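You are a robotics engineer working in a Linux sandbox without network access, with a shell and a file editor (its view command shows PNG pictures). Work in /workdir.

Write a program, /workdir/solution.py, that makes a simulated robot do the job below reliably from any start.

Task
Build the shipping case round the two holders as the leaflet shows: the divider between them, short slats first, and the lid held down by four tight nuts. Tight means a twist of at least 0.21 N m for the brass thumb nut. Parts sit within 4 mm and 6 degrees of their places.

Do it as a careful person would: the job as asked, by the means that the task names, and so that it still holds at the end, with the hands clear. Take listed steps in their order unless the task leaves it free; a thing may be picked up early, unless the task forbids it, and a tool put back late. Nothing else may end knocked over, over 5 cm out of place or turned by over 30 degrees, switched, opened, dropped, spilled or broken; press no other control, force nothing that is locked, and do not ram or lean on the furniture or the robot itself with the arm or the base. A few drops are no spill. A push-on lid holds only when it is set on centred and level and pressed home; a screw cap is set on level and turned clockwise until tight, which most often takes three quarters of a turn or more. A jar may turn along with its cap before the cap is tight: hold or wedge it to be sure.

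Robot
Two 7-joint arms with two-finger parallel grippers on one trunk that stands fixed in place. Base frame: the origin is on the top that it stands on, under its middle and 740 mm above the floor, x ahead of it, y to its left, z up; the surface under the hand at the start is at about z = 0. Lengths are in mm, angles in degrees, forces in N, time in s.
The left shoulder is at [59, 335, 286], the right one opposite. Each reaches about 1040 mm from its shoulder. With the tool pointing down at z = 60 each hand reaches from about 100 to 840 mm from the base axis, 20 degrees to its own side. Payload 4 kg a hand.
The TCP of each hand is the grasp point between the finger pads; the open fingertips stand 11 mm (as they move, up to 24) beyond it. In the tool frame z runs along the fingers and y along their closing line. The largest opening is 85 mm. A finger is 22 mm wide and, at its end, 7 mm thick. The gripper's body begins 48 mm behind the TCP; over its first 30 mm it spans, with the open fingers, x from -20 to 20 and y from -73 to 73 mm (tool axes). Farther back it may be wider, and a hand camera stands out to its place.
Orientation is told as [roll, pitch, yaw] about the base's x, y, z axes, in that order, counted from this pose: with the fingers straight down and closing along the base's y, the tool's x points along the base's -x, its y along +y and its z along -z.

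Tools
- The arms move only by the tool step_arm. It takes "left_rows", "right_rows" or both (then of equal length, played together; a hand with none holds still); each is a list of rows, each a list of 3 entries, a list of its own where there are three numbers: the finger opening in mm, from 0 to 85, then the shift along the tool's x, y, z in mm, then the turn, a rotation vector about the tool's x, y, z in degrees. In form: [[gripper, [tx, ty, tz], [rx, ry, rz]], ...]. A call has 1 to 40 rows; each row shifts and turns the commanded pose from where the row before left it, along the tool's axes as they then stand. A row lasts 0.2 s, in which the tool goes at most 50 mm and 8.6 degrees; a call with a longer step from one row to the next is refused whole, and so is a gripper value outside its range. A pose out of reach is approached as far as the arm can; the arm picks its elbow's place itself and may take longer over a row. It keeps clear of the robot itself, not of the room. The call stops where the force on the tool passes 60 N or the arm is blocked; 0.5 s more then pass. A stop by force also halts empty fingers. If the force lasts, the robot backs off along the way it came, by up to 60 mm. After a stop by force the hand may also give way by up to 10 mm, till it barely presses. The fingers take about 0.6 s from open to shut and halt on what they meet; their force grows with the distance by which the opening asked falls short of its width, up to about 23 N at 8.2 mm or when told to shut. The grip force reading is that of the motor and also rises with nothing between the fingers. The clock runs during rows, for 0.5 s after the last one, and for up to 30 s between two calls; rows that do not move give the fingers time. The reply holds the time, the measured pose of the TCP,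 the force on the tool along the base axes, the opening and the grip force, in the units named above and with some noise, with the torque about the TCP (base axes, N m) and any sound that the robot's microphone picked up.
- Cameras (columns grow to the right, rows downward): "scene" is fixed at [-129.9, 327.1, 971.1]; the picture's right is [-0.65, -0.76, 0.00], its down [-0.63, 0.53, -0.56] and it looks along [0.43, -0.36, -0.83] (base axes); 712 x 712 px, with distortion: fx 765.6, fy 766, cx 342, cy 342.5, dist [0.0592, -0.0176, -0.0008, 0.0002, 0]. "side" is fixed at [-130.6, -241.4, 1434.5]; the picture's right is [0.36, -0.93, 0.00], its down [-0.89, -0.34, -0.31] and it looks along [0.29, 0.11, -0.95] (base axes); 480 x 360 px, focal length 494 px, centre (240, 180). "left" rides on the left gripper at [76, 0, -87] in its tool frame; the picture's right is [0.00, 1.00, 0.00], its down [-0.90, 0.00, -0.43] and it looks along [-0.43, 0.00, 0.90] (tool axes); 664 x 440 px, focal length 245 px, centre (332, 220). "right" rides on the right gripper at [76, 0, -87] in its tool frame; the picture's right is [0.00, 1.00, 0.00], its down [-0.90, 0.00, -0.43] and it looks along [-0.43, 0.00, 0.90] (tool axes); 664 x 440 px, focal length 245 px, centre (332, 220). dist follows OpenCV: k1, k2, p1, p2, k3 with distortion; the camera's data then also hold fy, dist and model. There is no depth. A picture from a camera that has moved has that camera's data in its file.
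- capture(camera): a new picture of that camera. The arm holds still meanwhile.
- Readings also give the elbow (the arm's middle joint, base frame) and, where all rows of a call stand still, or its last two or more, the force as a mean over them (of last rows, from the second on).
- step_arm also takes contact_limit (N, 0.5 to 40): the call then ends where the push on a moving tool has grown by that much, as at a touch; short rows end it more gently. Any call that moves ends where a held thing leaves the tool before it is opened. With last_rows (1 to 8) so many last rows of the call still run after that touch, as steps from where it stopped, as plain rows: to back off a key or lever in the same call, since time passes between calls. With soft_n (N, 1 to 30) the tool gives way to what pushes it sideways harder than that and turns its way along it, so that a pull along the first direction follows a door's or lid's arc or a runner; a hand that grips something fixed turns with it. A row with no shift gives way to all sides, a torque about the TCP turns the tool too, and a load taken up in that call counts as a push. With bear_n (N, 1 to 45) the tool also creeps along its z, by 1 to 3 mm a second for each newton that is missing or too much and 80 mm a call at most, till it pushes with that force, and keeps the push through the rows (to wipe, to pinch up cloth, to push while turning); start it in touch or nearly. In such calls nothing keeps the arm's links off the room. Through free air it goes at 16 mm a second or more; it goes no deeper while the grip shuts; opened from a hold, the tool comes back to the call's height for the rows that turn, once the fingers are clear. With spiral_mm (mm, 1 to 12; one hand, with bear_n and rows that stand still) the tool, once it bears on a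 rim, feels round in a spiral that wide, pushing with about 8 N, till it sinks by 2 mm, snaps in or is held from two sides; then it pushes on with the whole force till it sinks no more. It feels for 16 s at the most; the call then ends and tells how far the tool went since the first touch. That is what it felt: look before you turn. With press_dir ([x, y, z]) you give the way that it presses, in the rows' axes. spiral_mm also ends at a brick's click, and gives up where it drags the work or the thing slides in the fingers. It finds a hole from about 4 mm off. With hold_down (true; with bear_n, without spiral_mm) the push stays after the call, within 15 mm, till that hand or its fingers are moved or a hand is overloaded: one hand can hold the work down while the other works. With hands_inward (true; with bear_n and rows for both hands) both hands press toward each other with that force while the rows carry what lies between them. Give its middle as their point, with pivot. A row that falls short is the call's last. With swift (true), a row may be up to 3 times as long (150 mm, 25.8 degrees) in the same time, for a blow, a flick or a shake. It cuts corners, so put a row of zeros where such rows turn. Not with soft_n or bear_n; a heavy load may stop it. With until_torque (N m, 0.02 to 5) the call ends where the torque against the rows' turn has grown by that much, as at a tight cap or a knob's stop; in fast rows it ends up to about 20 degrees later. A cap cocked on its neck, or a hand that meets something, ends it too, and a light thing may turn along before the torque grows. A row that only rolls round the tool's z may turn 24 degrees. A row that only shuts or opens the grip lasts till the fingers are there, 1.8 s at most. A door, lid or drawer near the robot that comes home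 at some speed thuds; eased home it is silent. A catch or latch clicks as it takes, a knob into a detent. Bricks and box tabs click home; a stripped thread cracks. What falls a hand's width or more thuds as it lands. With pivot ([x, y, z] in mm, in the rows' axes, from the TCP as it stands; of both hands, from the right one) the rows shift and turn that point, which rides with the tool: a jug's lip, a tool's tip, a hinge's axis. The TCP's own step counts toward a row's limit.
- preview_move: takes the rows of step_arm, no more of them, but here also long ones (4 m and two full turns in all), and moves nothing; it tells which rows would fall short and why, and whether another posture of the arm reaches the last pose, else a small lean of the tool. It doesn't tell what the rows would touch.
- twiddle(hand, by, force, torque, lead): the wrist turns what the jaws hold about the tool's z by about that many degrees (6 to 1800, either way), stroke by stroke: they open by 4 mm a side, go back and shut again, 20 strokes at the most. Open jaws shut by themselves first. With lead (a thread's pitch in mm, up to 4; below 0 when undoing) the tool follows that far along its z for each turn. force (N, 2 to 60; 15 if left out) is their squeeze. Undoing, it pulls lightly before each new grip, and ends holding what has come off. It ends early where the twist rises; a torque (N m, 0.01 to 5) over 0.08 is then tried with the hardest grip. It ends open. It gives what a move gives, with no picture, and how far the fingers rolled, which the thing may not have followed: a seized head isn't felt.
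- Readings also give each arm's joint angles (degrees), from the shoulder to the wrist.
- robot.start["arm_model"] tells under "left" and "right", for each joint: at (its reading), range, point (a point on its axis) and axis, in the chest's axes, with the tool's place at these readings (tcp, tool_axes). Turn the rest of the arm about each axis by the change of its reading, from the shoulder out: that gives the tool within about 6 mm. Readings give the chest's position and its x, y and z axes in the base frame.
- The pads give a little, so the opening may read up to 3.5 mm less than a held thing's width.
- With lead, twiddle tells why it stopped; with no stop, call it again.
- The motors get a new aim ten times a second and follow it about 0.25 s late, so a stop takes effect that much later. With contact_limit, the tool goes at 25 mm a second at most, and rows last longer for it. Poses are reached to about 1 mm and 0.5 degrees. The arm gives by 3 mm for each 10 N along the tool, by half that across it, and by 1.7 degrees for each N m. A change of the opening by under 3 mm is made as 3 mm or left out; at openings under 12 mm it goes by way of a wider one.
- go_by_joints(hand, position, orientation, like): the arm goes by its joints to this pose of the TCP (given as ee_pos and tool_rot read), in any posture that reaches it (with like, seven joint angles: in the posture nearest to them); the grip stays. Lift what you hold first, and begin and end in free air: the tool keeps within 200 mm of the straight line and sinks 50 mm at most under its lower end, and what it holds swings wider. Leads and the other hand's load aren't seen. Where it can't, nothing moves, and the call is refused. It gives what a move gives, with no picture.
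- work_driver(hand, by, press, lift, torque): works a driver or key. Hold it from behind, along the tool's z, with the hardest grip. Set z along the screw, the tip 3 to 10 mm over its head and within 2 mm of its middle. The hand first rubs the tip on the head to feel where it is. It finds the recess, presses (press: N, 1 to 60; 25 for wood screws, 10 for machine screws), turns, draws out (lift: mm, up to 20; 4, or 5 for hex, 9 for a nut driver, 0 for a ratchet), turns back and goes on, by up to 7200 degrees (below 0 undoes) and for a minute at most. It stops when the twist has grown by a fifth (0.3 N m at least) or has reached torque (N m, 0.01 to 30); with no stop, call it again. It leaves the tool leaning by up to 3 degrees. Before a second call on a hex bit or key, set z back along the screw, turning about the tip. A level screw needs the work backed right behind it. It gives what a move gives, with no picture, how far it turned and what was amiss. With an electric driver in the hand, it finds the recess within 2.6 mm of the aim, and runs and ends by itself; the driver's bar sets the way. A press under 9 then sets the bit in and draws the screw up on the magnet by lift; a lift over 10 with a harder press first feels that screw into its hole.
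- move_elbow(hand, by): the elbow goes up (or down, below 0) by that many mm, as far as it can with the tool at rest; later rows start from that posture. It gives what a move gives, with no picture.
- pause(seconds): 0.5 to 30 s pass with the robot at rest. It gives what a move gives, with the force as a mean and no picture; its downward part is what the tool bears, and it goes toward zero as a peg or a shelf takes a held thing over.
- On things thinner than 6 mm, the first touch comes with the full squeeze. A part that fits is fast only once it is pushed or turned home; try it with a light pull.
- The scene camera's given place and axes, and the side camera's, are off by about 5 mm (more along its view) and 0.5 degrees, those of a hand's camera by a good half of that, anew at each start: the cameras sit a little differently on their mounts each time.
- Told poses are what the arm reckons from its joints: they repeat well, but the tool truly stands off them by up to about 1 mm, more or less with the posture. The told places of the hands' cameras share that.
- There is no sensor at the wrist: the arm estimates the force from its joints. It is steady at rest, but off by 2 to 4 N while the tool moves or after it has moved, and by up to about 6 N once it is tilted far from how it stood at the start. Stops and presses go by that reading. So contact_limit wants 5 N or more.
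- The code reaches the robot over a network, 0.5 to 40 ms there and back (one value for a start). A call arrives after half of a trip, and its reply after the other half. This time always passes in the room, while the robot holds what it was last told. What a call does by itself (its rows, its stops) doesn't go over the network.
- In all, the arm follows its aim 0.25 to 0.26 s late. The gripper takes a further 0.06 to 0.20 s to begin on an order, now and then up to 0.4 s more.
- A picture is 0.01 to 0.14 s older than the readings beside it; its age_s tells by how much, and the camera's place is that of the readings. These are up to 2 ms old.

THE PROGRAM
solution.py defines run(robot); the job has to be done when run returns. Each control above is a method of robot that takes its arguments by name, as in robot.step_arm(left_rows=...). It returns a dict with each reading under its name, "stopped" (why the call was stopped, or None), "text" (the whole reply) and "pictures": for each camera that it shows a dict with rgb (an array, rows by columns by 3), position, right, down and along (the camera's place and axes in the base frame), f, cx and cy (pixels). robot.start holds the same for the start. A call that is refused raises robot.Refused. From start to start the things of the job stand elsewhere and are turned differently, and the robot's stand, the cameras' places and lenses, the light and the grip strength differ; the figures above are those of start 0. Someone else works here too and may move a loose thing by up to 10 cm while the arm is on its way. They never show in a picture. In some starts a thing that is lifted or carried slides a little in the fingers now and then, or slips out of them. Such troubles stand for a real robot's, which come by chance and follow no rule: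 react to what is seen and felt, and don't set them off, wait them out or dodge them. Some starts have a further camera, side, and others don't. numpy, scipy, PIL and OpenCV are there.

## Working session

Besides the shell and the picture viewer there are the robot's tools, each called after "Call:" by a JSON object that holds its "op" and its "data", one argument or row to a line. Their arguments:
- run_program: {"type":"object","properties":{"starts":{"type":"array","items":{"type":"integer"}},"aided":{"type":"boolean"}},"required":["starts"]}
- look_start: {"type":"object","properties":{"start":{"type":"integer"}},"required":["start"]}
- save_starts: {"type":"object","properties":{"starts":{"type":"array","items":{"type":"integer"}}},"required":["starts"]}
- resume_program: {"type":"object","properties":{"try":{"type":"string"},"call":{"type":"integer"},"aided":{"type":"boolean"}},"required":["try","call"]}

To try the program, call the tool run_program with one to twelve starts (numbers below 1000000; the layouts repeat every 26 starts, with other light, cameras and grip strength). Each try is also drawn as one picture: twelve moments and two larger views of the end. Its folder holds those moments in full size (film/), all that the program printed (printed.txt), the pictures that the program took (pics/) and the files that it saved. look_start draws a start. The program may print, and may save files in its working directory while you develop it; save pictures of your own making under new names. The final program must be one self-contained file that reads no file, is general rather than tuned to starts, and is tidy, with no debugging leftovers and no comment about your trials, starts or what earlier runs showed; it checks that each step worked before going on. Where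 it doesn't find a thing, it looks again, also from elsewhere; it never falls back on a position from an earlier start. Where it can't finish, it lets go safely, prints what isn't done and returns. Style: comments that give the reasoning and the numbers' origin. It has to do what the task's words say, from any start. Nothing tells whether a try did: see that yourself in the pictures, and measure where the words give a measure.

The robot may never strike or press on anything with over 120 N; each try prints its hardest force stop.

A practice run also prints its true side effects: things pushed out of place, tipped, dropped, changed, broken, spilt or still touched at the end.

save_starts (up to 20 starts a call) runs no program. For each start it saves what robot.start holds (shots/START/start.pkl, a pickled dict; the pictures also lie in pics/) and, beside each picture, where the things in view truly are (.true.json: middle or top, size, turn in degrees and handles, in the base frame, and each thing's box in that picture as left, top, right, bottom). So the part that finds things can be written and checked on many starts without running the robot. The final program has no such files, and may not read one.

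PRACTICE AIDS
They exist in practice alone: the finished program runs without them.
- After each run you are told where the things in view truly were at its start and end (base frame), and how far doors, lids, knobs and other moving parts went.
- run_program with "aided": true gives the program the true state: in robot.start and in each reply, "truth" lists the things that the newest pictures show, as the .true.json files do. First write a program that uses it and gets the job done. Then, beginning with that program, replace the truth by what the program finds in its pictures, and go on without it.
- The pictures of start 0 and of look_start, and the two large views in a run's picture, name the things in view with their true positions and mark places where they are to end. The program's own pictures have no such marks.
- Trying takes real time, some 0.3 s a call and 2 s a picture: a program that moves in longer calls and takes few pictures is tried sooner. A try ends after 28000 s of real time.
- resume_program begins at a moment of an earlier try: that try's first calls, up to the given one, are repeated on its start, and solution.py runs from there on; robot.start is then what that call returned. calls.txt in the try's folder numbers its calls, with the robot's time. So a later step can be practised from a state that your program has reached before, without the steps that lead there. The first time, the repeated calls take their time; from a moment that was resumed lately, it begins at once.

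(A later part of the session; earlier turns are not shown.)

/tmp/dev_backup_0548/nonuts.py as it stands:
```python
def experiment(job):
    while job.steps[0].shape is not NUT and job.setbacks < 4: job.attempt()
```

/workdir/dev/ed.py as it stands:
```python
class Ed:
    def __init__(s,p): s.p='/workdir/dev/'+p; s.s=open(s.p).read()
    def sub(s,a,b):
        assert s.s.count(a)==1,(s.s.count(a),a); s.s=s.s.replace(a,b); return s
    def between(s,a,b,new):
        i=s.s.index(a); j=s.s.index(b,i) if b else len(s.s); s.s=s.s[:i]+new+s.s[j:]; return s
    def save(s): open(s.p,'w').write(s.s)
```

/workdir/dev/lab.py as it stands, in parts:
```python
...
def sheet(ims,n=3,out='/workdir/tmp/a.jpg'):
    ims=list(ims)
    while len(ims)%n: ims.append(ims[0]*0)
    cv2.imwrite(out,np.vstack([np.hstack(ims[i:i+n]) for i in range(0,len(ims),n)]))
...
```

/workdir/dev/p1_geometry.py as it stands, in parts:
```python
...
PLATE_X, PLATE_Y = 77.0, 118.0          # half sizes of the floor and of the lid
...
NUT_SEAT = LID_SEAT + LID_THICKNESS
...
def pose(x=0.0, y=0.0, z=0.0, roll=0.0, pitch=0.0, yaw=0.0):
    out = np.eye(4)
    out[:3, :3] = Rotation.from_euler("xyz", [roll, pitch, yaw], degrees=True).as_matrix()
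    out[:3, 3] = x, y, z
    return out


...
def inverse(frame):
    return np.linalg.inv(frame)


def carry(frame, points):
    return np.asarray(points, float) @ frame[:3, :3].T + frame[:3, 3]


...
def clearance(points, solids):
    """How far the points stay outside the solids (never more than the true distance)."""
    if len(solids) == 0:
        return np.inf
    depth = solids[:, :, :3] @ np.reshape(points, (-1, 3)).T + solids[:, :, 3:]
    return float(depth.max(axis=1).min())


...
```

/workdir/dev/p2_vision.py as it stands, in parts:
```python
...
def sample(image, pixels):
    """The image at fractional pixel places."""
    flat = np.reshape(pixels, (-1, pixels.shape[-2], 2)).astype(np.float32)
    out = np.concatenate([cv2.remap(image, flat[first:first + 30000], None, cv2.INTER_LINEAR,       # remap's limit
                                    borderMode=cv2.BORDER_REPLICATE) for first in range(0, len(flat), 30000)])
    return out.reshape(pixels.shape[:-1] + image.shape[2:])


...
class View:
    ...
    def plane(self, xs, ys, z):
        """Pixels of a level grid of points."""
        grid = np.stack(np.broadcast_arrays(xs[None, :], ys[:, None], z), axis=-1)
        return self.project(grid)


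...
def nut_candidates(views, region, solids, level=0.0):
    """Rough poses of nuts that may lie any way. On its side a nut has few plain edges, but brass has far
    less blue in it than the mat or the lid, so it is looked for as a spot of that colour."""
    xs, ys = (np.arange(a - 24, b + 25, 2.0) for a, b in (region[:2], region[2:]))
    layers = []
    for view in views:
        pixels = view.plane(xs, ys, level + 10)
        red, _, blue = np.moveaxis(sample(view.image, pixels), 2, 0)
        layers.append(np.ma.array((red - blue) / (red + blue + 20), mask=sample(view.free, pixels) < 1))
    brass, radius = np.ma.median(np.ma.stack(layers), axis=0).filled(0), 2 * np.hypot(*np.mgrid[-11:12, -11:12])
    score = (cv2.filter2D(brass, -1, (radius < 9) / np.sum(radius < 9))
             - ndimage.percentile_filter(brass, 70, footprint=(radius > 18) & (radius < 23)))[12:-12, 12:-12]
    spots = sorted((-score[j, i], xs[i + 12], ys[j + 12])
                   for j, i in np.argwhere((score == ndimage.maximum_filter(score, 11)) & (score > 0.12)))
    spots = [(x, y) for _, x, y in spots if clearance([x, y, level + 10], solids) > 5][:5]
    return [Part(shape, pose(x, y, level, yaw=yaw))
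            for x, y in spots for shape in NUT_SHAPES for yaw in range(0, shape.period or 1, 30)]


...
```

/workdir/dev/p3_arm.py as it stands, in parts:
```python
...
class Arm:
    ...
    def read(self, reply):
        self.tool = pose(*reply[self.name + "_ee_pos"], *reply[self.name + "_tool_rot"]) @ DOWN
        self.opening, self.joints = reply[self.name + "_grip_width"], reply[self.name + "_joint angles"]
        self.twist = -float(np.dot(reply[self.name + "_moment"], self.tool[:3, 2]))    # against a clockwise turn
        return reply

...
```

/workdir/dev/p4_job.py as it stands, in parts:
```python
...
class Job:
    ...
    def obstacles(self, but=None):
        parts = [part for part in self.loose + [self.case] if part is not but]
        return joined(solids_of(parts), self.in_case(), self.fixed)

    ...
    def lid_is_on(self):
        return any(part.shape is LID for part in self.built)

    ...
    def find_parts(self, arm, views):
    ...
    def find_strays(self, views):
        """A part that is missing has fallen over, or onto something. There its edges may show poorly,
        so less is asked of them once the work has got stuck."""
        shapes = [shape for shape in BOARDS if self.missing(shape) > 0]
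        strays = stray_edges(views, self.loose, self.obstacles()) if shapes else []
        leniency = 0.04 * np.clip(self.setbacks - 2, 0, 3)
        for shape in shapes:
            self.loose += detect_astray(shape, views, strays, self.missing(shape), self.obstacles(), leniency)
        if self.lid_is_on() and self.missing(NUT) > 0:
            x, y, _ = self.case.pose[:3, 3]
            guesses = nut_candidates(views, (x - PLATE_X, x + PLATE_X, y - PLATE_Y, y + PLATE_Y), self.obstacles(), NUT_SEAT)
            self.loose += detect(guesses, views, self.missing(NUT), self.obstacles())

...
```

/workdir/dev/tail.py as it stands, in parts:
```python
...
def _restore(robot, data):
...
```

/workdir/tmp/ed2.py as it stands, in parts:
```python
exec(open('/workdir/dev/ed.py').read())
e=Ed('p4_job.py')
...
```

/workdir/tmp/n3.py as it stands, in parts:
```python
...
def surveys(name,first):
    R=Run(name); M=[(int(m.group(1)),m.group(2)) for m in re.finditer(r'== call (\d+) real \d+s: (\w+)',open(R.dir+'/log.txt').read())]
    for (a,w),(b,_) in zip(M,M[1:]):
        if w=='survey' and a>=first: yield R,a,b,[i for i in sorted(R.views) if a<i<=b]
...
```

```bash
cd /workdir && cat tmp/n3.py; cat dev/tail.py; cat dev/dropper.py; cat dev/e5.py; cat dev/nonuts.py; ls runs | tail -30
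```

```text
exec(open('/workdir/dev/fallen.py').read())
def surveys(name,first):
    R=Run(name); M=[(int(m.group(1)),m.group(2)) for m in re.finditer(r'== call (\d+) real \d+s: (\w+)',open(R.dir+'/log.txt').read())]
    for (a,w),(b,_) in zip(M,M[1:]):
        if w=='survey' and a>=first: yield R,a,b,[i for i in sorted(R.views) if a<i<=b]
if __name__=='__main__':
 for name,first in [a.split(':') for a in sys.argv[1:]]:
  for R,a,b,ids in surveys(name,int(first)):
    job=_restore(None,R.states[b]); views=[R.view(i) for i in ids]; arm=[x for x in job.arms if x.name==R.views[ids[0]]['hand']][0]
    if not job.lid_is_on(): continue
    job.loose=[]; t=time.time(); job.find_parts(arm,views); n=len(job.loose); job.find_strays(views)
    print(name,a,arm.name,len(ids),'%.1fs'%(time.time()-t),*['%d%s s%.2f'%(NUT_SHAPES.index(p.shape),fmt(p.pose),p.support) for p in job.loose],flush=True)
    if 0:
      for p in job.loose: print('      ',[ '%.2f@%.1f'%((q:=fit(s,p.resting(),views,reaches=FAR)).support,q.pose[2,3]) for s in NUT_SHAPES],end='')
      print()


# ================================================================ debugging (dev builds only)
import pickle, time, traceback, os, base64
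_LOG = open("log.txt", "w"); _FITS = []; _VIEWS = []; _T0 = time.time()
_SHAPES = {s.name: s for s in globals().values() if isinstance(s, Shape)}
_SHAPES.update(nut1=NUT_SHAPES[1], nut2=NUT_SHAPES[2]); _KEY = {id(s): k for k, s in _SHAPES.items()}
def _nm(s): return _KEY.get(id(s), s.name)
def _say(*a):
    print(*a, file=_LOG); _LOG.flush()
def _fmt(T, tool=False):
    return "(%.1f %.1f %.1f | %.1f %.1f %.1f)" % (*T[:3, 3], *angles(T @ DOWN if tool else T))

class _Proxy:
    def __init__(s, robot, n):
        s._r, s.n, s.start, s.Refused, s.t = robot, n, robot.start, robot.Refused, 0
    def __getattr__(s, name):
        def call(**kw):
            s.n += 1; t0 = time.time()
            try: out = getattr(s._r, name)(**kw)
            except s.Refused as e: _say("#%d REFUSED %s" % (s.n, name), str(e)[:300]); raise
            if name == "capture": return out
            if name == "preview_move": _say("#%d preview" % s.n, out["text"][:600]); return out
            h = kw.get("hand") or ("left" if "left_rows" in kw else "right")
            s.t = out["time"]
            extra = [l for l in out["text"].split("\n") if l.startswith("heard") or (name != "step_arm" and not l.startswith(("left", "right", "chest", "time")))]
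            _say("#%d t%.1f r%.1f %s %s" % (s.n, s.t, time.time() - t0, name, h), {k: (len(v) if k.endswith("rows") else np.round(v, 1).tolist() if isinstance(v, list) else v) for k, v in kw.items() if k != "hand"}, out[h + "_ee_pos"], out[h + "_tool_rot"],
                 "F", out[h + "_ft_force"], "M", out[h + "_moment"], "w", out[h + "_grip_width"], "g%.0f" % out[h + "_gripper_force"], "q", np.round(out[h + "_joint angles"]).astype(int).tolist(), (out["stopped"] or "")[:150], extra or "")
            return out
        return call

_look = Arm.look
def _look2(self):
    v = _look(self); v.id = self.robot.n
    _VIEWS.append(dict(id=v.id, hand=self.name, told=v.told, holder=self.holder, mount=self.mount.copy(), opening=v.opening, load=v.load))
    return v
Arm.look = _look2
_fit = fit; _quiet = [0]; _steady = [0]
def fit(shape, guess, views, *a, **k):
    p = _fit(shape, guess, views, *a, **k)
    if not _quiet[0] and shape.name != "hole":
        inh = bool(np.allclose(views[0].tool, np.eye(4)))
        if inh and a[0] is STEADY: _steady[0] = len(_FITS)
        _FITS.append(dict(shape=_nm(shape), guess=guess, pose=p.pose, support=p.support, views=[v.id for v in views], in_hand=inh, a=a, k=k))
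        if not (inh and a[0] is SLID and not np.allclose(guess, _FITS[_steady[0]]["guess"])): _say("   fit%d" % (len(_FITS) - 1), _nm(shape), "hand" if inh else "", [v.id for v in views], _fmt(p.pose), "moved", np.round(untwist(inverse(guess) @ p.pose), 1).tolist(), "s%.2f" % p.support)
    return p
_detect = detect
def detect(shape, *a, **k):
    _quiet[0] += 1; t = time.time()
    try: ps = _detect(shape, *a, **k)
    finally: _quiet[0] -= 1
    _say("   detect", shape[0].shape.name if shape else "nothing", "%.1fs" % (time.time() - t), *[_nm(p.shape)[3:4].strip("rgdi") + _fmt(p.pose) + "s%.2f" % p.support for p in ps])
    return ps
_detect_astray = detect_astray
def detect_astray(shape, *a, **k):
    _quiet[0] += 1; t = time.time()
    try: ps = _detect_astray(shape, *a, **k)
    finally: _quiet[0] -= 1
    _say("   astray", shape.name, "%.1fs" % (time.time() - t), *[_fmt(p.pose) + "s%.2f" % p.support for p in ps])
    return ps
_plan = Job.plan
def _plan2(self, step):
    t = time.time(); p = _plan(self, step)
    _say("   plan %.1fs cost %.1f" % (time.time() - t, p.cost), p.arm.name, _nm(p.part.shape), "ASTRAY" if p.part.astray else "", _fmt(p.part.pose), "tool", _fmt(p.part.pose @ p.grasp, True), "w%.0f o%.0f" % (p.width, p.opening),
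         "MEET " + _fmt(p.meeting[0], True) + _fmt(p.meeting[0] @ inverse(p.grasp) @ p.meeting[1], True) if p.meeting else "")
    return p
Job.plan = _plan2
_in_place = Job.in_place
def _in_place2(self, step, views):
    _quiet[0] += len(views) > 1
    try: r = _in_place(self, step, views)
    finally: _quiet[0] -= len(views) > 1
    if len(views) > 1: _say("   in_place", step.shape.name, r)
    return r
Job.in_place = _in_place2
_calibrate = calibrate
def calibrate(views):
    m = _calibrate(views); _say("   calibrate", np.round(m[0], 2), m[1]); return m
_find_case = Job.find_case
def _find_case2(self, views):
    _quiet[0] += 1
    try: _find_case(self, views)
    finally: _quiet[0] -= 1
    _say("   case", _fmt(self.case.pose), "s%.2f" % self.case.support)
Job.find_case = _find_case2
_misfit = Job.misfit
def _misfit2(self, *a):
    m = _misfit(self, *a); _say("   misfit %.2f" % m[0], np.round(m[1], 1)); return m
Job.misfit = _misfit2
_ll = Job.locate_load
def _ll2(self, arm):
    v = _ll(arm)
    if not np.allclose(arm.load.pose, _FITS[_steady[0]]["pose"]): _say("   SLID to", _fmt(arm.load.pose), "s%.2f" % arm.load.support)
    return v
Job.locate_load = _ll2
_tinit = Trouble.__init__
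def _tinit2(self, *a):
    _tinit(self, *a); _say("!! TROUBLE", *a)
Trouble.__init__ = _tinit2

def _pp(p): return p and (p.shape.name, p.pose, p.support)
def _up(p): return p and Part(_SHAPES[p[0]], p[1], p[2])
class _P(pickle.Pickler):
    def persistent_id(s, o):
        if isinstance(o, Shape): return "S" + _nm(o)
        if isinstance(o, _Proxy): return "robot"
    def reducer_override(s, o):
        if type(o).__name__ in ("Job", "Arm", "Part", "Step", "Tightening") and not isinstance(o, type): return (dict, (), None, None, iter([("__c", type(o).__name__), *vars(o).items()]))
        return NotImplemented
def _dump(job):
    import io; f = io.BytesIO(); _P(f).dump(job); return f.getvalue()
def _restore(robot, data):
    import io
    class U(pickle.Unpickler):
        def persistent_load(s, k): return robot if k == "robot" else _SHAPES[k[1:]]
    memo = {}
    def build(o):
        if isinstance(o, list): return [build(x) for x in o]
        if isinstance(o, dict) and "__c" in o:
            if id(o) not in memo:
                c = globals()[o["__c"]]; memo[id(o)] = n = c.__new__(c); vars(n).update({k: build(v) for k, v in o.items() if k != "__c"})
            return memo[id(o)]
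        return o
    raw = U(io.BytesIO(data)).load(); job = build(raw); job.setbacks = 0
    if robot:
        for arm in job.arms: arm.read(robot.start)
    return job
_STATES = {}
def _mark(job, what):
    n = job.arms[0].robot.n; _STATES[n] = _dump(job)
    _say("== call %d real %.0fs:" % (n, time.time() - _T0), what)
def _marked(name):
    f = getattr(Job, name)
    def g(self, *a, **k):
        _mark(self, "%s, %d steps left, next %s" % (name, len(self.steps), getattr(self.steps[0].shape, "name", "tighten") if self.steps else "")); return f(self, *a, **k)
    setattr(Job, name, g)
for _n in ("put_in", "survey", "insert", "tighten", "hand_over"):
    if hasattr(Job, _n): _marked(_n)

_RESUME = None
def experiment(job): job.run()
#EXPERIMENT
def run(robot):
    job = None
    try:
        if _RESUME:
            n, d = pickle.loads(base64.b64decode(_RESUME)); proxy = _Proxy(robot, n); job = _restore(proxy, d)
        else:
            proxy = _Proxy(robot, 0); job = Job(proxy)
        experiment(job)
    except Exception:
        traceback.print_exc(); _say(traceback.format_exc())
    finally:
        if job: _mark(job, "end")
        pickle.dump(dict(fits=_FITS, views=_VIEWS, states=_STATES), open("log.pkl", "wb"))
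        print("end: real %.0f s, robot %.0f s, %d calls, %d steps left" % (time.time() - _T0, proxy.t, proxy.n, len(job.steps)))
# practice only: lets go of the load at a chosen row of a carry, as a slip would
_rng = np.random.default_rng(0); _drop = dict(rows=None, n=0)
def DROP(shape, n): return None
_pick = Job.pick
def _pick2(self, plan):
    part = plan.part; _drop["n"] += 1; _drop["rows"] = DROP(part.shape, _drop["n"])
    if _drop["rows"] is not None: _say("~~ will drop", part.shape.name, "after rows", _drop["rows"])
    return _pick(self, plan)
Job.pick = _pick2
_send = Arm.send
def _send2(self, rows, **options):
    k = _drop["rows"]
    if self.load is None or k is None or len(rows) > 38: return _send(self, rows, **options)
    if k >= len(rows):
        _drop["rows"] -= len(rows); return _send(self, rows, **options)
    _drop["rows"] = None; w = self.load.shape.width + 7
    _say("~~ dropping near", _fmt(functools.reduce(np.matmul, (twist(np.r_[s, t]) for _, s, t in rows[:k + 1]), self.tool), True))
    self.read(self.robot.step_arm(**{self.name + "_rows": rows[:k] + [[w, *r[1:]] for r in rows[k:k + 3]] + [[w, [0, 0, 0], [0, 0, 0]]]}))
    return _send(self, [[0.0, [0, 0, 0], [0, 0, 0]]])
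Arm.send = _send2
def _seed(job):
    global _rng
    _rng = np.random.default_rng(int(abs(job.arms[0].robot.start["right_ee_pos"][0]) * 1000 + abs(job.arms[0].robot.start["left_ee_pos"][1]) * 10))
# rights the fallen nut, with a survey after each quarter turn for data
def experiment(job):
    arm = job.arms[0]
    for k in range(3):
        job.setbacks = 1; arm.slipped_at = np.array([400., -350]); job.survey(arm); job.setbacks = 0
        job.loose = [p for p in job.loose if p.pose[1, 3] < -200]
        if k and not job.loose: job.loose = [last]
        _mark(job, "tip")
        plan = job.plan(job.steps[0])
        if not plan.tipped: break
        job.pick(plan); arm.look()
        arm.load, job.taken_from = Part(plan.tipped.shape, plan.arm.load.pose @ plan.tipped.pose), None
        last = job.put_back(arm); arm.look(); _say("   put", _nm(last.shape), _fmt(last.pose))
        job.clear_hands(); arm.look()
    job.put_in(job.steps[0])
def experiment(job):
    job.steps = [s for s in job.steps if s.shape]
    job.run()
022_start2
022_start28
022_start33
022_start7
023_start0
023_start1
023_start3
023_start4
023_start5
023_start6
023_start8
023_start9
024_start0
024_start1
024_start4
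024_start5
025_start10
025_start17
025_start18
025_start19
025_start2
025_start20
025_start21
025_start22
025_start23
025_start24
025_start28
025_start7
026_start7
027_start7
```

```bash
cd /workdir && cat dev/lab.py; cat dev/fallen.py; cat dev/t10.py; cat dev/t3.py; ls dev
```

```text
"""offline helpers: R=Run(8); R.view(id), R.show([fit numbers])"""
import pickle,glob,json,sys,time
exec(''.join(open('/workdir/dev/'+f).read() for f in ('p1_geometry.py','p2_vision.py','p3_arm.py','p4_job.py')))
np.set_printoptions(suppress=True,precision=2,linewidth=200)
SH={s.name:s for s in list(globals().values()) if isinstance(s,Shape)}
SH.update(nut1=NUT_SHAPES[1],nut2=NUT_SHAPES[2])
def fmt(T): return "(%.1f %.1f %.1f | %.1f %.1f %.1f)" % (*T[:3, 3], *angles(T))
class Run:
    def __init__(s,n):
        n,_,st=str(n).partition('_'); s.dir=glob.glob(f'/workdir/runs/{int(n):03d}_start'+(st or '*'))[0]; d=pickle.load(open(s.dir+'/log.pkl','rb'))
        s.fits,s.states=d['fits'],d['states']; s.views={v['id']:v for v in d['views']}
        s.mounts={}
        for v in d['views']: s.mounts[v['hand']]=v['mount']
        s.files=sorted(glob.glob(s.dir+'/pics/*.png'),key=lambda f:int(f.split('/')[-1].split('_')[0]))
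        s.files=[f for f in s.files if not f.split('/')[-1].startswith('000')][-len(s.views):]
        s.file=dict(zip(sorted(s.views),s.files))
    def view(s,i,mount=None):
        v=s.views[i]; T=v['told']
        pic=dict(rgb=cv2.imread(s.file[i])[...,::-1],f=245.,cx=332.,cy=220.,position=T[:3,3],right=T[:3,0],down=T[:3,1],along=T[:3,2])
        w=View(pic,v['holder'],s.mounts[v['hand']] if mount is None else mount,v['opening'],v['load']); w.id=i; w.rgb=pic['rgb']; return w
    def fit_views(s,k):
        f=s.fits[k]; return [s.view(i).in_hand() if f['in_hand'] else s.view(i) for i in f['views']]
    def refit(s,k,**kw):
        f=s.fits[k]; return fit(SH[f['shape']],f['guess'],s.fit_views(k),*f['a'],**{**f['k'],**kw})
    def draw(s,k,which=-1,size=660,part=None):
        f=s.fits[k]; solids=f['k'].get('solids',f['a'][1] if len(f['a'])>1 else ())
        return overlay(s.fit_views(k)[which],SH[f['shape']],f['pose'] if part is None else part.pose,solids,size,'fit%d'%k)
def overlay(v,shape,T,solids=(),size=660,tag=''):
    rows=usable_edges(v,shape.edges,T,solids)
    if not len(rows): return cv2.resize(v.rgb[...,::-1],(size,size))
    _,px,n=trace(v,rows,T); off,st=find_steps(v,px,n,1.5)
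    c=(px.min(0)+px.max(0))/2; h=max((px.max(0)-px.min(0)).max()/2+15,40); z=size/2/h
    M=np.array([[z,0,size/2-z*c[0]],[0,z,size/2-z*c[1]]]); im=cv2.warpAffine(np.ascontiguousarray(v.rgb[...,::-1]),M,(size,size),flags=cv2.INTER_CUBIC)
    for p,o,t in zip(px,off,st):
        q=M@np.r_[p,1]; cv2.circle(im,tuple(int(a*16) for a in q),24,(0,255,0) if t>5 and abs(o)<.7 else (0,0,255) if t>5 else (255,0,0),-1,cv2.LINE_AA,4)
    cv2.putText(im,'%s v%d'%(tag,v.id),(5,20),0,.6,(0,255,255),2); return im
def sheet(ims,n=3,out='/workdir/tmp/a.jpg'):
    ims=list(ims)
    while len(ims)%n: ims.append(ims[0]*0)
    cv2.imwrite(out,np.vstack([np.hstack(ims[i:i+n]) for i in range(0,len(ims),n)]))
if __name__=='__main__':
    R=Run(sys.argv[1])
    if sys.argv[2]=='v':
        ims=[]
        for i in map(int,sys.argv[3:]):
            im=cv2.imread(R.file[i]); cv2.putText(im,str(i),(5,25),0,.8,(0,0,255),2); ims.append(im)
        sheet(ims,min(3,len(ims)) if len(ims)!=4 else 2)
    else: sheet([R.draw(*map(int,k.split(':'))) for k in sys.argv[2:]],min(3,len(sys.argv)-2))
exec(open('/workdir/dev/lab.py').read().split("if __name__")[0])
import io,re
_tail=open('/workdir/dev/tail.py').read()
_SHAPES=SH
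exec(_tail[_tail.index('def _restore'):_tail.index('_STATES = {}')])
def cases(run=23,starts=(0,1,3,4,5,6,8,9)):
    for s in starts:
        R=Run(f'{run}_{s}'); L=open(R.dir+'/log.txt').read().split('\n'); shape=None; first=None
        for l in L:
            m=re.match(r'!! TROUBLE the (.*) slipped',l)
            if m: shape=m.group(1)
            m=re.match(r'== call (\d+) .*: survey,',l)
            if m: first=int(m.group(1))
            m=re.match(r'== call (\d+) .*: surveyed',l)
            if m and shape:
                n=int(m.group(1)); yield R,s,n,SH[shape],[i for i in sorted(R.views) if first<i<=n]; shape=None
# recall of the stray finder on the drop scenes
exec(open('/workdir/dev/fallen.py').read())
def scenes():
    for R,s,n,shape,ids in cases(): yield R,n,shape,ids
    for name in ('24_0','24_1','24_4','24_5'):
        R=Run(name); shape=None; first=None
        for l in open(R.dir+'/log.txt'):
            m=re.match(r'!! TROUBLE the (.*) slipped',l)
            if m: shape=m.group(1); first=None
            m=re.match(r'== call (\d+) .*: (survey|put_in|end)',l)
            if m and shape:
                n=int(m.group(1))
                if first is None: first=n
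                else: yield R,n,SH[shape],[i for i in sorted(R.views) if first<i<=n]; shape=None
def leaflet(R,job):
    N=sorted(R.states)[1]; j=_restore(None,R.states[N]); views=[R.view(i) for i in sorted(R.views) if i<=N]
    j.case=None; j.fixed=j.fixed[:-1]; j.find_case(views); job.fixed[4]=j.fixed[-1]
if __name__=='__main__':
  want=[int(a) for a in sys.argv[1:]]
  for k,(R,n,shape,ids) in enumerate(scenes()):
    if want and k not in want: continue
    job=_restore(None,R.states[n]); views=[R.view(i) for i in ids]; leaflet(R,job)
    for p in job.loose+job.built+[job.case]: p.astray=getattr(p,'astray',False)
    job.loose=[p for p in job.loose if not p.astray]
    if job.missing(shape)<=0: print(k,'not missing'); continue
    t=time.time(); S=stray_edges(views,job.loose,job.obstacles()); t1=time.time()
    F=detect_astray(shape,views,S,job.missing(shape),job.obstacles(),.2)
    print(k,R.dir[-10:],shape.name,job.missing(shape),'%.1f %.1fs'%(t1-t,time.time()-t1),*['%s s%.2f;'%(fmt(p.pose),p.support) for p in F],flush=True)
import pickle,json,glob,time,sys
exec(''.join(open('/workdir/dev/'+f).read() for f in ('p1_geometry.py','p2_vision.py','p3_arm.py','p4_job.py')))
class R: pass
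names={'case floor':CASE,'short slat':SHORT,'long slat':LONG,'waxed holder':HOLDER,'card divider':DIVIDER}
for i in map(int,sys.argv[1:]):
    r=R(); r.start=pickle.load(open(f'/workdir/shots/{i}/start.pkl','rb')); job=Job(r)
    th={}
    for f in glob.glob(f'/workdir/shots/{i}/pics/*.true.json'):
        for t in json.load(open(f))['things']: th[t['name'],tuple(t['centre'])]=t
    for t in th.values():
        sh=names[t['name']]; yaw=t['yaw']+(90 if (sh is CASE) else 0)+(90 if sh is HOLDER and t['size'][0]<t['size'][1] else 0)
        p=Part(sh,pose(*t['centre'][:2],sh.rest,yaw=yaw))
        if sh is CASE: job.case=p
        else: job.loose.append(p)
    x,y=job.case.pose[:2,3]; job.loose.append(Part(LID,pose(220,y,yaw=90)))
    job.fixed = joined(job.fixed, box((0, 5), (-220, 220), (0, 310), pose(x + 97, y, pitch=30)))
    for a in job.arms: a.calibrated=True
    out=[]; t=time.time()
    for st in list(job.steps[:-8]):
        pl=min(job.direct_plans(st,[q for q in job.loose if q.shape is st.shape],False),key=lambda p:p[0],default=None); pl=pl and (pl.arm,pl.part,pl.grasp,pl.opening)
        if pl is None: out.append(st.shape.name[:2]+':NONE'+str([(*q.pose[:2,3].tolist(),round(angles(q.pose)[2])) for q in job.loose if q.shape is st.shape]))
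        else:
            arm,part,g,op=pl; tool=part.pose@g; c,seat=job.easiest(job.seats(arm,st,inverse(g)),arm.yaw(tool)); pt=job.tool_at(seat,inverse(g),st.release)
            room=clearance(carry(tool,hand_points(op)),job.obstacles(but=part))
            out.append('%s:%s t%.0f y%.0f>%.0f s%.2f/%.2f o%d r%.0f'%(st.shape.name[:2],arm.name[0],angles(tool@DOWN)[1],arm.yaw(tool),arm.yaw(pt),arm.strain(tool),arm.strain(pt),op,min(room,99)))
            job.loose.remove(part)
        job.built.append(Part(st.shape,st.seat)); job.steps.remove(st)
    print(i,'y0',y,'%.0fs'%(time.time()-t),' | '.join(o for o in out if 'NONE' in o or max(map(float,o.split(' s')[1].split()[0].split('/')))>.95 or int(o.split(' r')[-1])<3))
base.py
build.py
cal1.py
cal2.py
dropper.py
e1.py
e2.py
e3.py
e4.py
e5.py
ed.py
fallen.py
geo.py
he0.pkl
lab.py
ld0.py
lg
meas.py
meas2.py
mont.py
new1.py
nonuts.py
p1_geometry.py
p2_vision.py
p3_arm.py
p4_job.py
t1.py
t10.py
t2.py
t3.py
t4.py
t5.py
t6.py
t7.py
t8.py
t9.py
tail.py
```

```bash
cd /workdir && cat > tmp/n4.py <<'E'
exec(open('/workdir/tmp/n3.py').read().split("if __name__=='__main__':\n for name")[0])
_nc=nut_candidates
def spots(views,region,level):
    xs, ys = (np.arange(a - 24, b + 25, 2.0) for a, b in (region[:2], region[2:]))
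    layers = []
    for view in views:
        pixels = view.plane(xs, ys, level + 10)
        red, _, blue = np.moveaxis(sample(view.image, pixels), 2, 0)
        layers.append(np.ma.array((red - blue) / (red + blue + 20), mask=sample(view.free, pixels) < 1))
    brass, radius = np.ma.median(np.ma.stack(layers), axis=0).filled(0), 2 * np.hypot(*np.mgrid[-11:12, -11:12])
    score = (cv2.filter2D(brass, -1, (radius < 9) / np.sum(radius < 9))
             - ndimage.percentile_filter(brass, 70, footprint=(radius > 18) & (radius < 23)))[12:-12, 12:-12]
    return brass,sorted((-score[j, i], xs[i + 12], ys[j + 12]) for j, i in np.argwhere((score == ndimage.maximum_filter(score, 11)) & (score > 0.08)))
ims=[]
for name in sys.argv[1:]:
  for R,a,b,ids in surveys(name,0):
    job=_restore(None,R.states[b])
    if not job.lid_is_on(): continue
    views=[R.view(i) for i in ids]
    x,y,_=job.case.pose[:3,3]
    br,S=spots(views,(x - PLATE_X, x + PLATE_X, y - PLATE_Y, y + PLATE_Y),NUT_SEAT)
    ims.append(cv2.resize(np.clip(br*400,0,255).astype(np.uint8),(150,210)))
    print(name,a,len(ids),*['%.2f@(%.0f,%.0f) c%.0f'%(-s,*carry(inverse(job.case.pose),(px,py,0))[:2],clearance([px,py,NUT_SEAT+10],job.obstacles())) for s,px,py in S],flush=True)
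sheet(ims,10)
E
python3 tmp/n4.py 25_7 25_22 25_2 25_17 25_20 25_10 25_18 25_19 27_7 2>&1 | cut -c1-260
```

```text
25_7 436 6 0.12@(-3,48) c-2 0.10@(-3,-50) c-0
25_7 449 6 0.22@(-1,52) c1 0.12@(-3,-60) c10
25_7 474 12 0.17@(-3,-50) c-0 0.10@(-3,46) c-4
25_7 526 6 0.17@(70,-102) c-2 0.11@(-3,48) c-2 0.10@(-1,-48) c-2
25_7 543 6 0.20@(67,-96) c-2 0.13@(-3,-50) c-1 0.11@(-3,50) c1
25_7 555 6 0.43@(64,-118) c4 0.37@(63,-98) c-1 0.20@(-1,52) c1 0.11@(-5,-58) c9
25_7 574 5 0.17@(-9,118) c10 0.11@(-1,52) c2 0.11@(1,-50) c0
25_7 584 6 0.27@(65,-90) c-1 0.26@(-1,54) c3 0.13@(-5,-60) c9
25_7 603 6 0.22@(67,-102) c-2 0.14@(73,34) c10 0.11@(-3,-50) c-0 0.11@(-3,48) c-2 0.11@(31,118) c10
25_7 615 6 0.48@(64,-114) c1 0.36@(60,-96) c-2 0.20@(-1,54) c3 0.13@(77,14) c10 0.12@(-3,-56) c7 0.09@(77,-28) c10
25_7 634 6 0.13@(-1,-50) c1 0.11@(-3,52) c1 0.10@(74,-96) c1
25_7 646 5 0.22@(-1,52) c1 0.11@(-3,4) c-6 0.10@(37,-20) c9
25_7 665 6 0.19@(70,-106) c-2 0.12@(-3,48) c-2 0.09@(1,-50) c-0
25_7 677 6 0.24@(-1,52) c1 0.16@(65,-84) c5 0.14@(-3,-60) c9 0.09@(77,32) c10
25_22 393 6 0.14@(-5,58) c9 0.09@(-3,-50) c-1 0.09@(-39,28) c10
25_22 405 6 0.12@(-3,52) c0 0.08@(-1,-48) c-0
25_22 429 12 0.12@(-7,58) c8 0.09@(1,-50) c-0
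25_22 510 12 0.40@(-69,-116) c2 0.36@(65,-116) c3 0.34@(-61,-98) c-0 0.32@(61,-98) c-1 0.16@(-1,52) c0 0.09@(1,-56) c8
25_22 544 12 0.40@(-69,-114) c1 0.37@(67,-114) c0 0.34@(-59,-98) c-1 0.10@(1,48) c-3
25_22 568 6 0.27@(69,-96) c-2 0.21@(-65,-96) c-2 0.14@(-5,60) c10 0.10@(-37,26) c10 0.09@(-1,-50) c-0
25_22 604 12 0.40@(-67,-114) c1 0.37@(67,-114) c0 0.36@(-59,-98) c-1 0.33@(63,-96) c-1 0.27@(65,106) c-3 0.17@(1,54) c2 0.10@(-1,-46) c-2
25_22 633 6 0.40@(-69,-114) c1 0.37@(67,-114) c0 0.35@(-59,-98) c-1 0.17@(73,102) c-1 0.10@(-1,50) c-2 0.09@(-1,-46) c-2
25_22 645 6 0.43@(63,118) c3 0.33@(63,98) c-2 0.27@(69,-98) c-3 0.22@(-65,-94) c-3 0.12@(-5,60) c10 0.10@(-3,-50) c-0 0.08@(-37,26) c11
25_22 658 5 0.34@(59,-104) c-3 0.32@(73,-100) c-1 0.15@(-73,-90) c1 0.10@(-3,-46) c-4 0.10@(-3,26) c-6
25_22 668 6 0.38@(-66,-112) c-1 0.38@(66,-116) c2 0.33@(-58,-98) c-1 0.31@(64,-98) c-1 0.21@(66,108) c-2 0.15@(1,52) c1
25_22 681 6 0.42@(67,-114) c0 0.34@(61,-98) c-1 0.26@(69,106) c-3 0.25@(-59,-92) c-1 0.22@(-68,-118) c5 0.10@(-1,50) c-1 0.08@(-1,-48) c-1
25_22 693 6 0.36@(67,118) c3 0.32@(63,98) c-3 0.29@(59,-104) c-3 0.27@(-61,-106) c-3 0.13@(-3,58) c8 0.09@(-3,-50) c-0
25_22 706 6 0.39@(63,118) c3 0.25@(-65,-98) c-2 0.20@(71,-96) c-2 0.13@(-7,60) c10 0.09@(-37,26) c10 0.09@(3,-52) c2
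25_22 718 5 0.38@(76,-112) c2 0.36@(64,-98) c-1 0.14@(1,52) c1 0.13@(74,118) c2 0.11@(1,-54) c5
25_22 774 6 0.39@(-54,-116) c1 0.37@(78,-111) c5 0.34@(-49,-97) c1 0.33@(75,-92) c1 0.21@(68,110) c-1 0.13@(2,54) c4
25_22 786 6 0.41@(65,118) c3 0.34@(61,100) c-2 0.20@(73,-104) c-1 0.14@(-51,-98) c-1 0.10@(1,54) c4 0.09@(-3,-48) c-2 0.08@(-77,-96) c3
25_2 537 6 0.16@(77,62) c10 0.13@(-1,-52) c1 0.11@(-5,62) c10
25_2 549 6 0.09@(-3,50) c0 0.08@(-5,-46) c-4
25_17 448 6 0.31@(65,116) c9 0.08@(-5,60) c10
25_17 460 6
25_20 430 6 0.13@(48,119) c9 0.08@(-4,46) c-4
25_20 443 6 0.20@(-0,54) c3
25_10 375 6 0.08@(-3,48) c-1
25_10 388 6 0.21@(1,52) c2
25_18 377 6
25_18 390 6 0.20@(1,54) c3
25_19 420 6 0.14@(-5,60) c10 0.13@(-1,-52) c2 0.09@(-39,24) c11
25_19 432 6 0.11@(-1,50) c-0 0.09@(-3,-46) c-4
27_7 521 12 0.19@(70,-102) c-2 0.16@(-1,-50) c-0 0.11@(-1,50) c0
27_7 561 12 0.19@(70,-103) c-2 0.15@(-1,-50) c-0 0.12@(1,52) c2
27_7 603 12 0.18@(68,-102) c-2 0.15@(-1,-50) c-0 0.13@(1,52) c2
```

```bash
cd /workdir && python3 - <<'E'
exec(open('/workdir/dev/ed.py').read())
Ed('p2_vision.py').sub('''    spots = sorted((-score[j, i], xs[i + 12], ys[j + 12])
                   for j, i in np.argwhere((score == ndimage.maximum_filter(score, 11)) & (score > 0.12)))
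''','''    least = 0.2 if level else 0.12      # the ends of the lid's handle are yellowish too
    spots = sorted((-score[j, i], xs[i + 12], ys[j + 12])
                   for j, i in np.argwhere((score == ndimage.maximum_filter(score, 11)) & (score > least)))
''').save()
Ed('p4_job.py').sub('''            guesses = nut_candidates(views, (x - PLATE_X, x + PLATE_X, y - PLATE_Y, y + PLATE_Y), self.obstacles(), NUT_SEAT)
''','''            guesses = nut_candidates(views, (x - 70, x + 70, y - 108, y + 108), self.obstacles(), NUT_SEAT)
''').save()
E
python3 tmp/n3.py 25_7:430 25_22:390 27_7:500 25_17:400 25_2:500 25_19:400 2>&1 | cut -c1-260
```

```text
25_7 436 right 6 1.4s 0(403.2 -380.7 0.1 | -0.0 -0.0 0.0) s0.85 0(374.0 -460.6 -0.2 | 0.0 -0.0 0.0) s0.84
25_7 449 left 6 1.3s 0(471.1 291.9 -0.0 | -0.0 -0.0 -0.0) s0.94 0(497.5 339.5 -0.3 | 0.0 0.0 -0.0) s0.83
25_7 474 right 12 2.8s 2(373.3 -347.6 -0.5 | -0.0 -0.0 -0.0) s0.86 0(373.6 -460.7 -0.5 | -0.0 0.0 0.0) s0.83
25_7 526 right 6 1.2s 2(373.3 -347.9 -0.5 | -0.0 -0.0 0.0) s0.88
25_7 543 right 6 1.2s 2(373.0 -347.7 -0.6 | -0.0 0.0 -0.0) s0.88
25_7 555 left 6 2.4s 0(471.3 292.1 0.6 | -0.0 0.0 0.0) s0.90 0(498.0 339.6 -0.2 | -0.0 0.0 0.0) s0.80
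25_7 574 right 5 1.2s 2(373.3 -348.0 -0.6 | -0.0 -0.0 0.0) s0.91
25_7 584 left 6 1.9s 0(471.1 292.0 -0.3 | -0.0 0.0 -0.0) s0.97 0(497.6 339.5 0.0 | -0.0 0.0 -0.0) s0.86
25_7 603 right 6 1.3s 2(373.5 -347.8 -0.2 | -0.0 0.0 0.0) s0.86
25_7 615 left 6 2.1s 0(471.0 292.1 -0.8 | -0.0 0.0 -0.0) s0.83 0(497.7 339.7 -1.4 | 0.0 0.0 0.0) s0.76
25_7 634 right 6 1.2s 2(373.7 -347.6 -0.0 | -0.0 -0.0 -0.0) s0.87
25_7 646 left 5 1.6s 0(497.6 339.7 0.1 | -0.0 0.0 0.0) s0.89 0(471.1 292.2 0.1 | 0.0 0.0 0.0) s0.87
25_7 665 right 6 1.4s 2(373.4 -347.7 0.0 | -0.0 -0.0 0.0) s0.78
25_7 677 left 6 2.0s 0(471.1 292.2 0.2 | -0.0 0.0 -0.0) s0.88 0(497.8 339.5 0.3 | 0.0 0.0 0.0) s0.82
25_22 393 right 6 2.4s 0(428.2 -452.8 -0.2 | 0.0 0.0 -0.0) s0.98 0(558.3 -408.5 -0.5 | 0.0 -0.0 -0.0) s0.94
25_22 405 left 6 1.3s 0(570.9 300.0 0.0 | 0.0 0.0 0.0) s0.92 0(434.7 496.5 0.4 | 0.0 0.0 -0.0) s0.90
25_22 429 right 12 3.3s 0(430.1 -453.3 0.1 | 0.0 0.0 -0.0) s0.99 0(558.2 -408.5 0.3 | -0.0 -0.0 -0.0) s0.92
25_22 510 left 12 2.8s 0(434.9 496.6 -0.1 | 0.0 0.0 0.0) s0.88 0(571.0 299.5 0.1 | -0.0 0.0 -0.0) s0.86
25_22 544 left 12 2.8s 0(570.9 299.5 0.2 | -0.0 0.0 -0.0) s0.82 2(473.6 501.4 -1.5 | -0.0 -0.0 -0.0) s0.74
25_22 568 right 6 1.7s
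25_22 604 left 12 1.8s 2(473.8 501.4 -1.3 | -0.0 -0.0 -0.0) s0.74
25_22 633 left 6 1.1s 2(473.5 500.8 -0.5 | -0.0 -0.0 0.0) s0.73
25_22 645 right 6 1.2s
25_22 658 right 5 1.4s
25_22 668 left 6 0.9s 2(473.9 501.8 -0.5 | -0.0 -0.0 0.0) s0.77
25_22 681 left 6 1.0s 2(473.7 501.2 -1.2 | 0.0 -0.0 -0.0) s0.67
25_22 693 right 6 1.4s
25_22 706 right 6 0.9s
25_22 718 left 5 1.0s 2(473.1 501.1 -0.3 | -0.0 0.0 -0.0) s0.81
25_22 774 left 6 0.9s 2(475.3 499.9 -1.2 | -0.0 0.0 -0.0) s0.66
25_22 786 right 6 1.7s
27_7 521 right 12 1.9s 2(373.3 -347.7 -0.4 | -0.0 -0.0 0.0) s0.91
27_7 561 right 12 1.8s 1(431.3 -502.7 0.0 | 0.0 -0.0 44.3) s0.53
27_7 603 right 12 1.8s 0(431.6 -499.0 -0.0 | -0.0 -0.0 -0.0) s0.82
25_17 448 right 6 1.8s 0(389.7 -297.6 -0.1 | -0.0 0.0 -0.0) s1.00 0(421.1 -232.1 -0.2 | 0.0 0.0 0.0) s0.99
25_17 460 left 6 1.7s 0(493.2 425.1 0.1 | 0.0 -0.0 -0.0) s0.95 0(575.0 485.2 0.2 | 0.0 -0.0 -0.0) s0.88
25_2 537 right 6 2.0s 0(382.4 -387.2 -1.3 | -0.0 0.0 0.0) s1.00 0(445.5 -380.4 -0.8 | -0.0 -0.0 0.0) s0.97
25_2 549 left 6 1.7s 0(526.4 367.6 -0.1 | 0.0 0.0 -0.0) s0.93 0(523.4 496.5 0.3 | 0.0 -0.0 -0.0) s0.87
25_19 420 right 6 2.1s 0(406.9 -400.8 -0.2 | -0.0 -0.0 -0.0) s0.98 0(548.3 -355.0 -0.5 | -0.0 0.0 -0.0) s0.88
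25_19 432 left 6 1.6s 0(558.0 375.0 -0.3 | 0.0 -0.0 0.0) s0.90 0(590.4 450.8 -0.1 | 0.0 -0.0 0.0) s0.81
```

```bash
cd /workdir && cat > tmp/n5.py <<'E'
exec(open('/workdir/tmp/n3.py').read().split("if __name__=='__main__':\n for name")[0])
import collections
for name in sys.argv[1:]:
    S=list(itertools.islice(surveys(name,0),2)); R=S[0][0]
    job=_restore(None,R.states[S[1][2]]); old=list(job.loose); job.loose=[]; t=time.time()
    for R,a,b,ids in S:
        arm=[x for x in job.arms if x.name==R.views[ids[0]]['hand']][0]
        job.find_parts(arm,[R.view(i) for i in ids])
    c=lambda L: dict(collections.Counter(p.shape.name[:4] for p in L))
    print(name,'%.0fs'%(time.time()-t),c(job.loose),'same' if c(old)==c(job.loose) else c(old),'min',{k:round(min(p.support for p in job.loose if p.shape.name[:4]==k),2) for k in c(job.loose)},flush=True)
E
(python3 tmp/n5.py 25_7 25_22 25_2 25_17 25_20 25_10 > tmp/o1.txt 2>&1 &  python3 tmp/n5.py 25_18 25_19 25_21 25_23 25_24 25_28 > tmp/o2.txt 2>&1; wait); cat tmp/o1.txt tmp/o2.txt
```

```text
25_7 18s {'hold': 2, 'shor': 6, 'nut': 4, 'divi': 1, 'lid': 1, 'long': 6} same min {'hold': 0.86, 'shor': 0.85, 'nut': 0.83, 'divi': 0.84, 'lid': 0.92, 'long': 0.86}
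25_22 19s {'hold': 2, 'shor': 6, 'nut': 4, 'divi': 1, 'lid': 1, 'long': 6} same min {'hold': 0.84, 'shor': 0.94, 'nut': 0.89, 'divi': 0.96, 'lid': 1.0, 'long': 0.91}
25_2 19s {'hold': 2, 'shor': 6, 'nut': 4, 'divi': 1, 'lid': 1, 'long': 6} same min {'hold': 0.86, 'shor': 0.91, 'nut': 0.85, 'divi': 0.88, 'lid': 0.99, 'long': 0.91}
25_17 21s {'hold': 2, 'shor': 6, 'nut': 4, 'divi': 1, 'lid': 1, 'long': 6} same min {'hold': 0.9, 'shor': 0.92, 'nut': 0.88, 'divi': 0.92, 'lid': 1.0, 'long': 0.91}
25_20 21s {'hold': 2, 'shor': 6, 'nut': 4, 'divi': 1, 'lid': 1, 'long': 6} same min {'hold': 0.92, 'shor': 0.93, 'nut': 0.92, 'divi': 0.9, 'lid': 1.0, 'long': 0.88}
25_10 20s {'hold': 2, 'shor': 6, 'nut': 4, 'divi': 1, 'lid': 1, 'long': 6} same min {'hold': 0.9, 'shor': 0.85, 'nut': 0.91, 'divi': 0.91, 'lid': 1.0, 'long': 0.95}
25_18 19s {'hold': 2, 'shor': 6, 'nut': 4, 'divi': 1, 'lid': 1, 'long': 6} same min {'hold': 0.87, 'shor': 0.89, 'nut': 0.91, 'divi': 0.91, 'lid': 1.0, 'long': 0.86}
25_19 19s {'hold': 2, 'shor': 6, 'nut': 4, 'divi': 1, 'lid': 1, 'long': 6} same min {'hold': 0.85, 'shor': 0.92, 'nut': 0.85, 'divi': 0.87, 'lid': 1.0, 'long': 0.88}
25_21 21s {'hold': 2, 'shor': 6, 'nut': 4, 'divi': 1, 'lid': 1, 'long': 6} same min {'hold': 0.9, 'shor': 0.93, 'nut': 0.89, 'divi': 0.83, 'lid': 1.0, 'long': 0.89}
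25_23 19s {'hold': 2, 'shor': 6, 'nut': 4, 'divi': 1, 'lid': 1, 'long': 6} same min {'hold': 0.86, 'shor': 0.89, 'nut': 0.76, 'divi': 0.85, 'lid': 1.0, 'long': 0.93}
25_24 21s {'hold': 2, 'shor': 6, 'nut': 4, 'divi': 1, 'lid': 1, 'long': 6} same min {'hold': 0.88, 'shor': 0.91, 'nut': 0.94, 'divi': 0.95, 'lid': 1.0, 'long': 0.91}
25_28 19s {'hold': 2, 'shor': 6, 'nut': 4, 'divi': 1, 'lid': 1, 'long': 6} same min {'hold': 0.79, 'shor': 0.92, 'nut': 0.84, 'divi': 0.9, 'lid': 0.99, 'long': 0.89}
```

```bash
cd /workdir && rm -rf dev_bak28 && cp -r dev dev_bak28 && python3 dev/build.py debug && python3 -c "import ast;ast.parse(open('solution.py').read())" && cat dev/lg dev/build.py
```

```text
1870 lines
#!/bin/bash
# lg RUN_START PATTERN BEFORE AFTER [max]
r=${1%_*}; s=${1#*_}
grep -m ${5:-99} -B$3 -A$4 -- "$2" /workdir/runs/$(printf %03d $r)_start$s/log.txt | sed -E "s/ M \[[^]]*\]//; s/step_arm //; s/'(left|right)_rows': //; s/'contact_limit': /cl/; s/; the commanded pose.*//; s/ r[0-9.]+ / /" | cut -c1-${W:-210}
"""build.py [final | debug [RUN CALL] [exp=FILE]]"""
import sys, pickle, base64, glob
d='/workdir/dev/'
src=''.join(open(d+f).read() for f in ('p1_geometry.py','p2_vision.py','p3_arm.py','p4_job.py'))
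args=[a for a in sys.argv[1:] if '=' not in a]; opts=dict(a.split('=') for a in sys.argv[1:] if '=' in a)
if args and args[0]=='debug':
    tail=open(d+'tail.py').read()
    if len(args)>2:
        S=pickle.load(open(glob.glob('/workdir/runs/%03d_start%s/log.pkl'%(int(args[1].partition('_')[0]),args[1].partition('_')[2] or '*'))[0],'rb'))['states']; n=int(args[2])
        tail=tail.replace('_RESUME = None','_RESUME = %r'%base64.b64encode(pickle.dumps((n,S[n]))))
    if 'exp' in opts: tail=tail.replace('#EXPERIMENT',''.join(open(d+f).read() for f in opts['exp'].split(',')))
    src+=tail
open('/workdir/solution.py','w').write(src)
compile(src,'solution.py','exec'); print(len(src.split('\n')),'lines')
```

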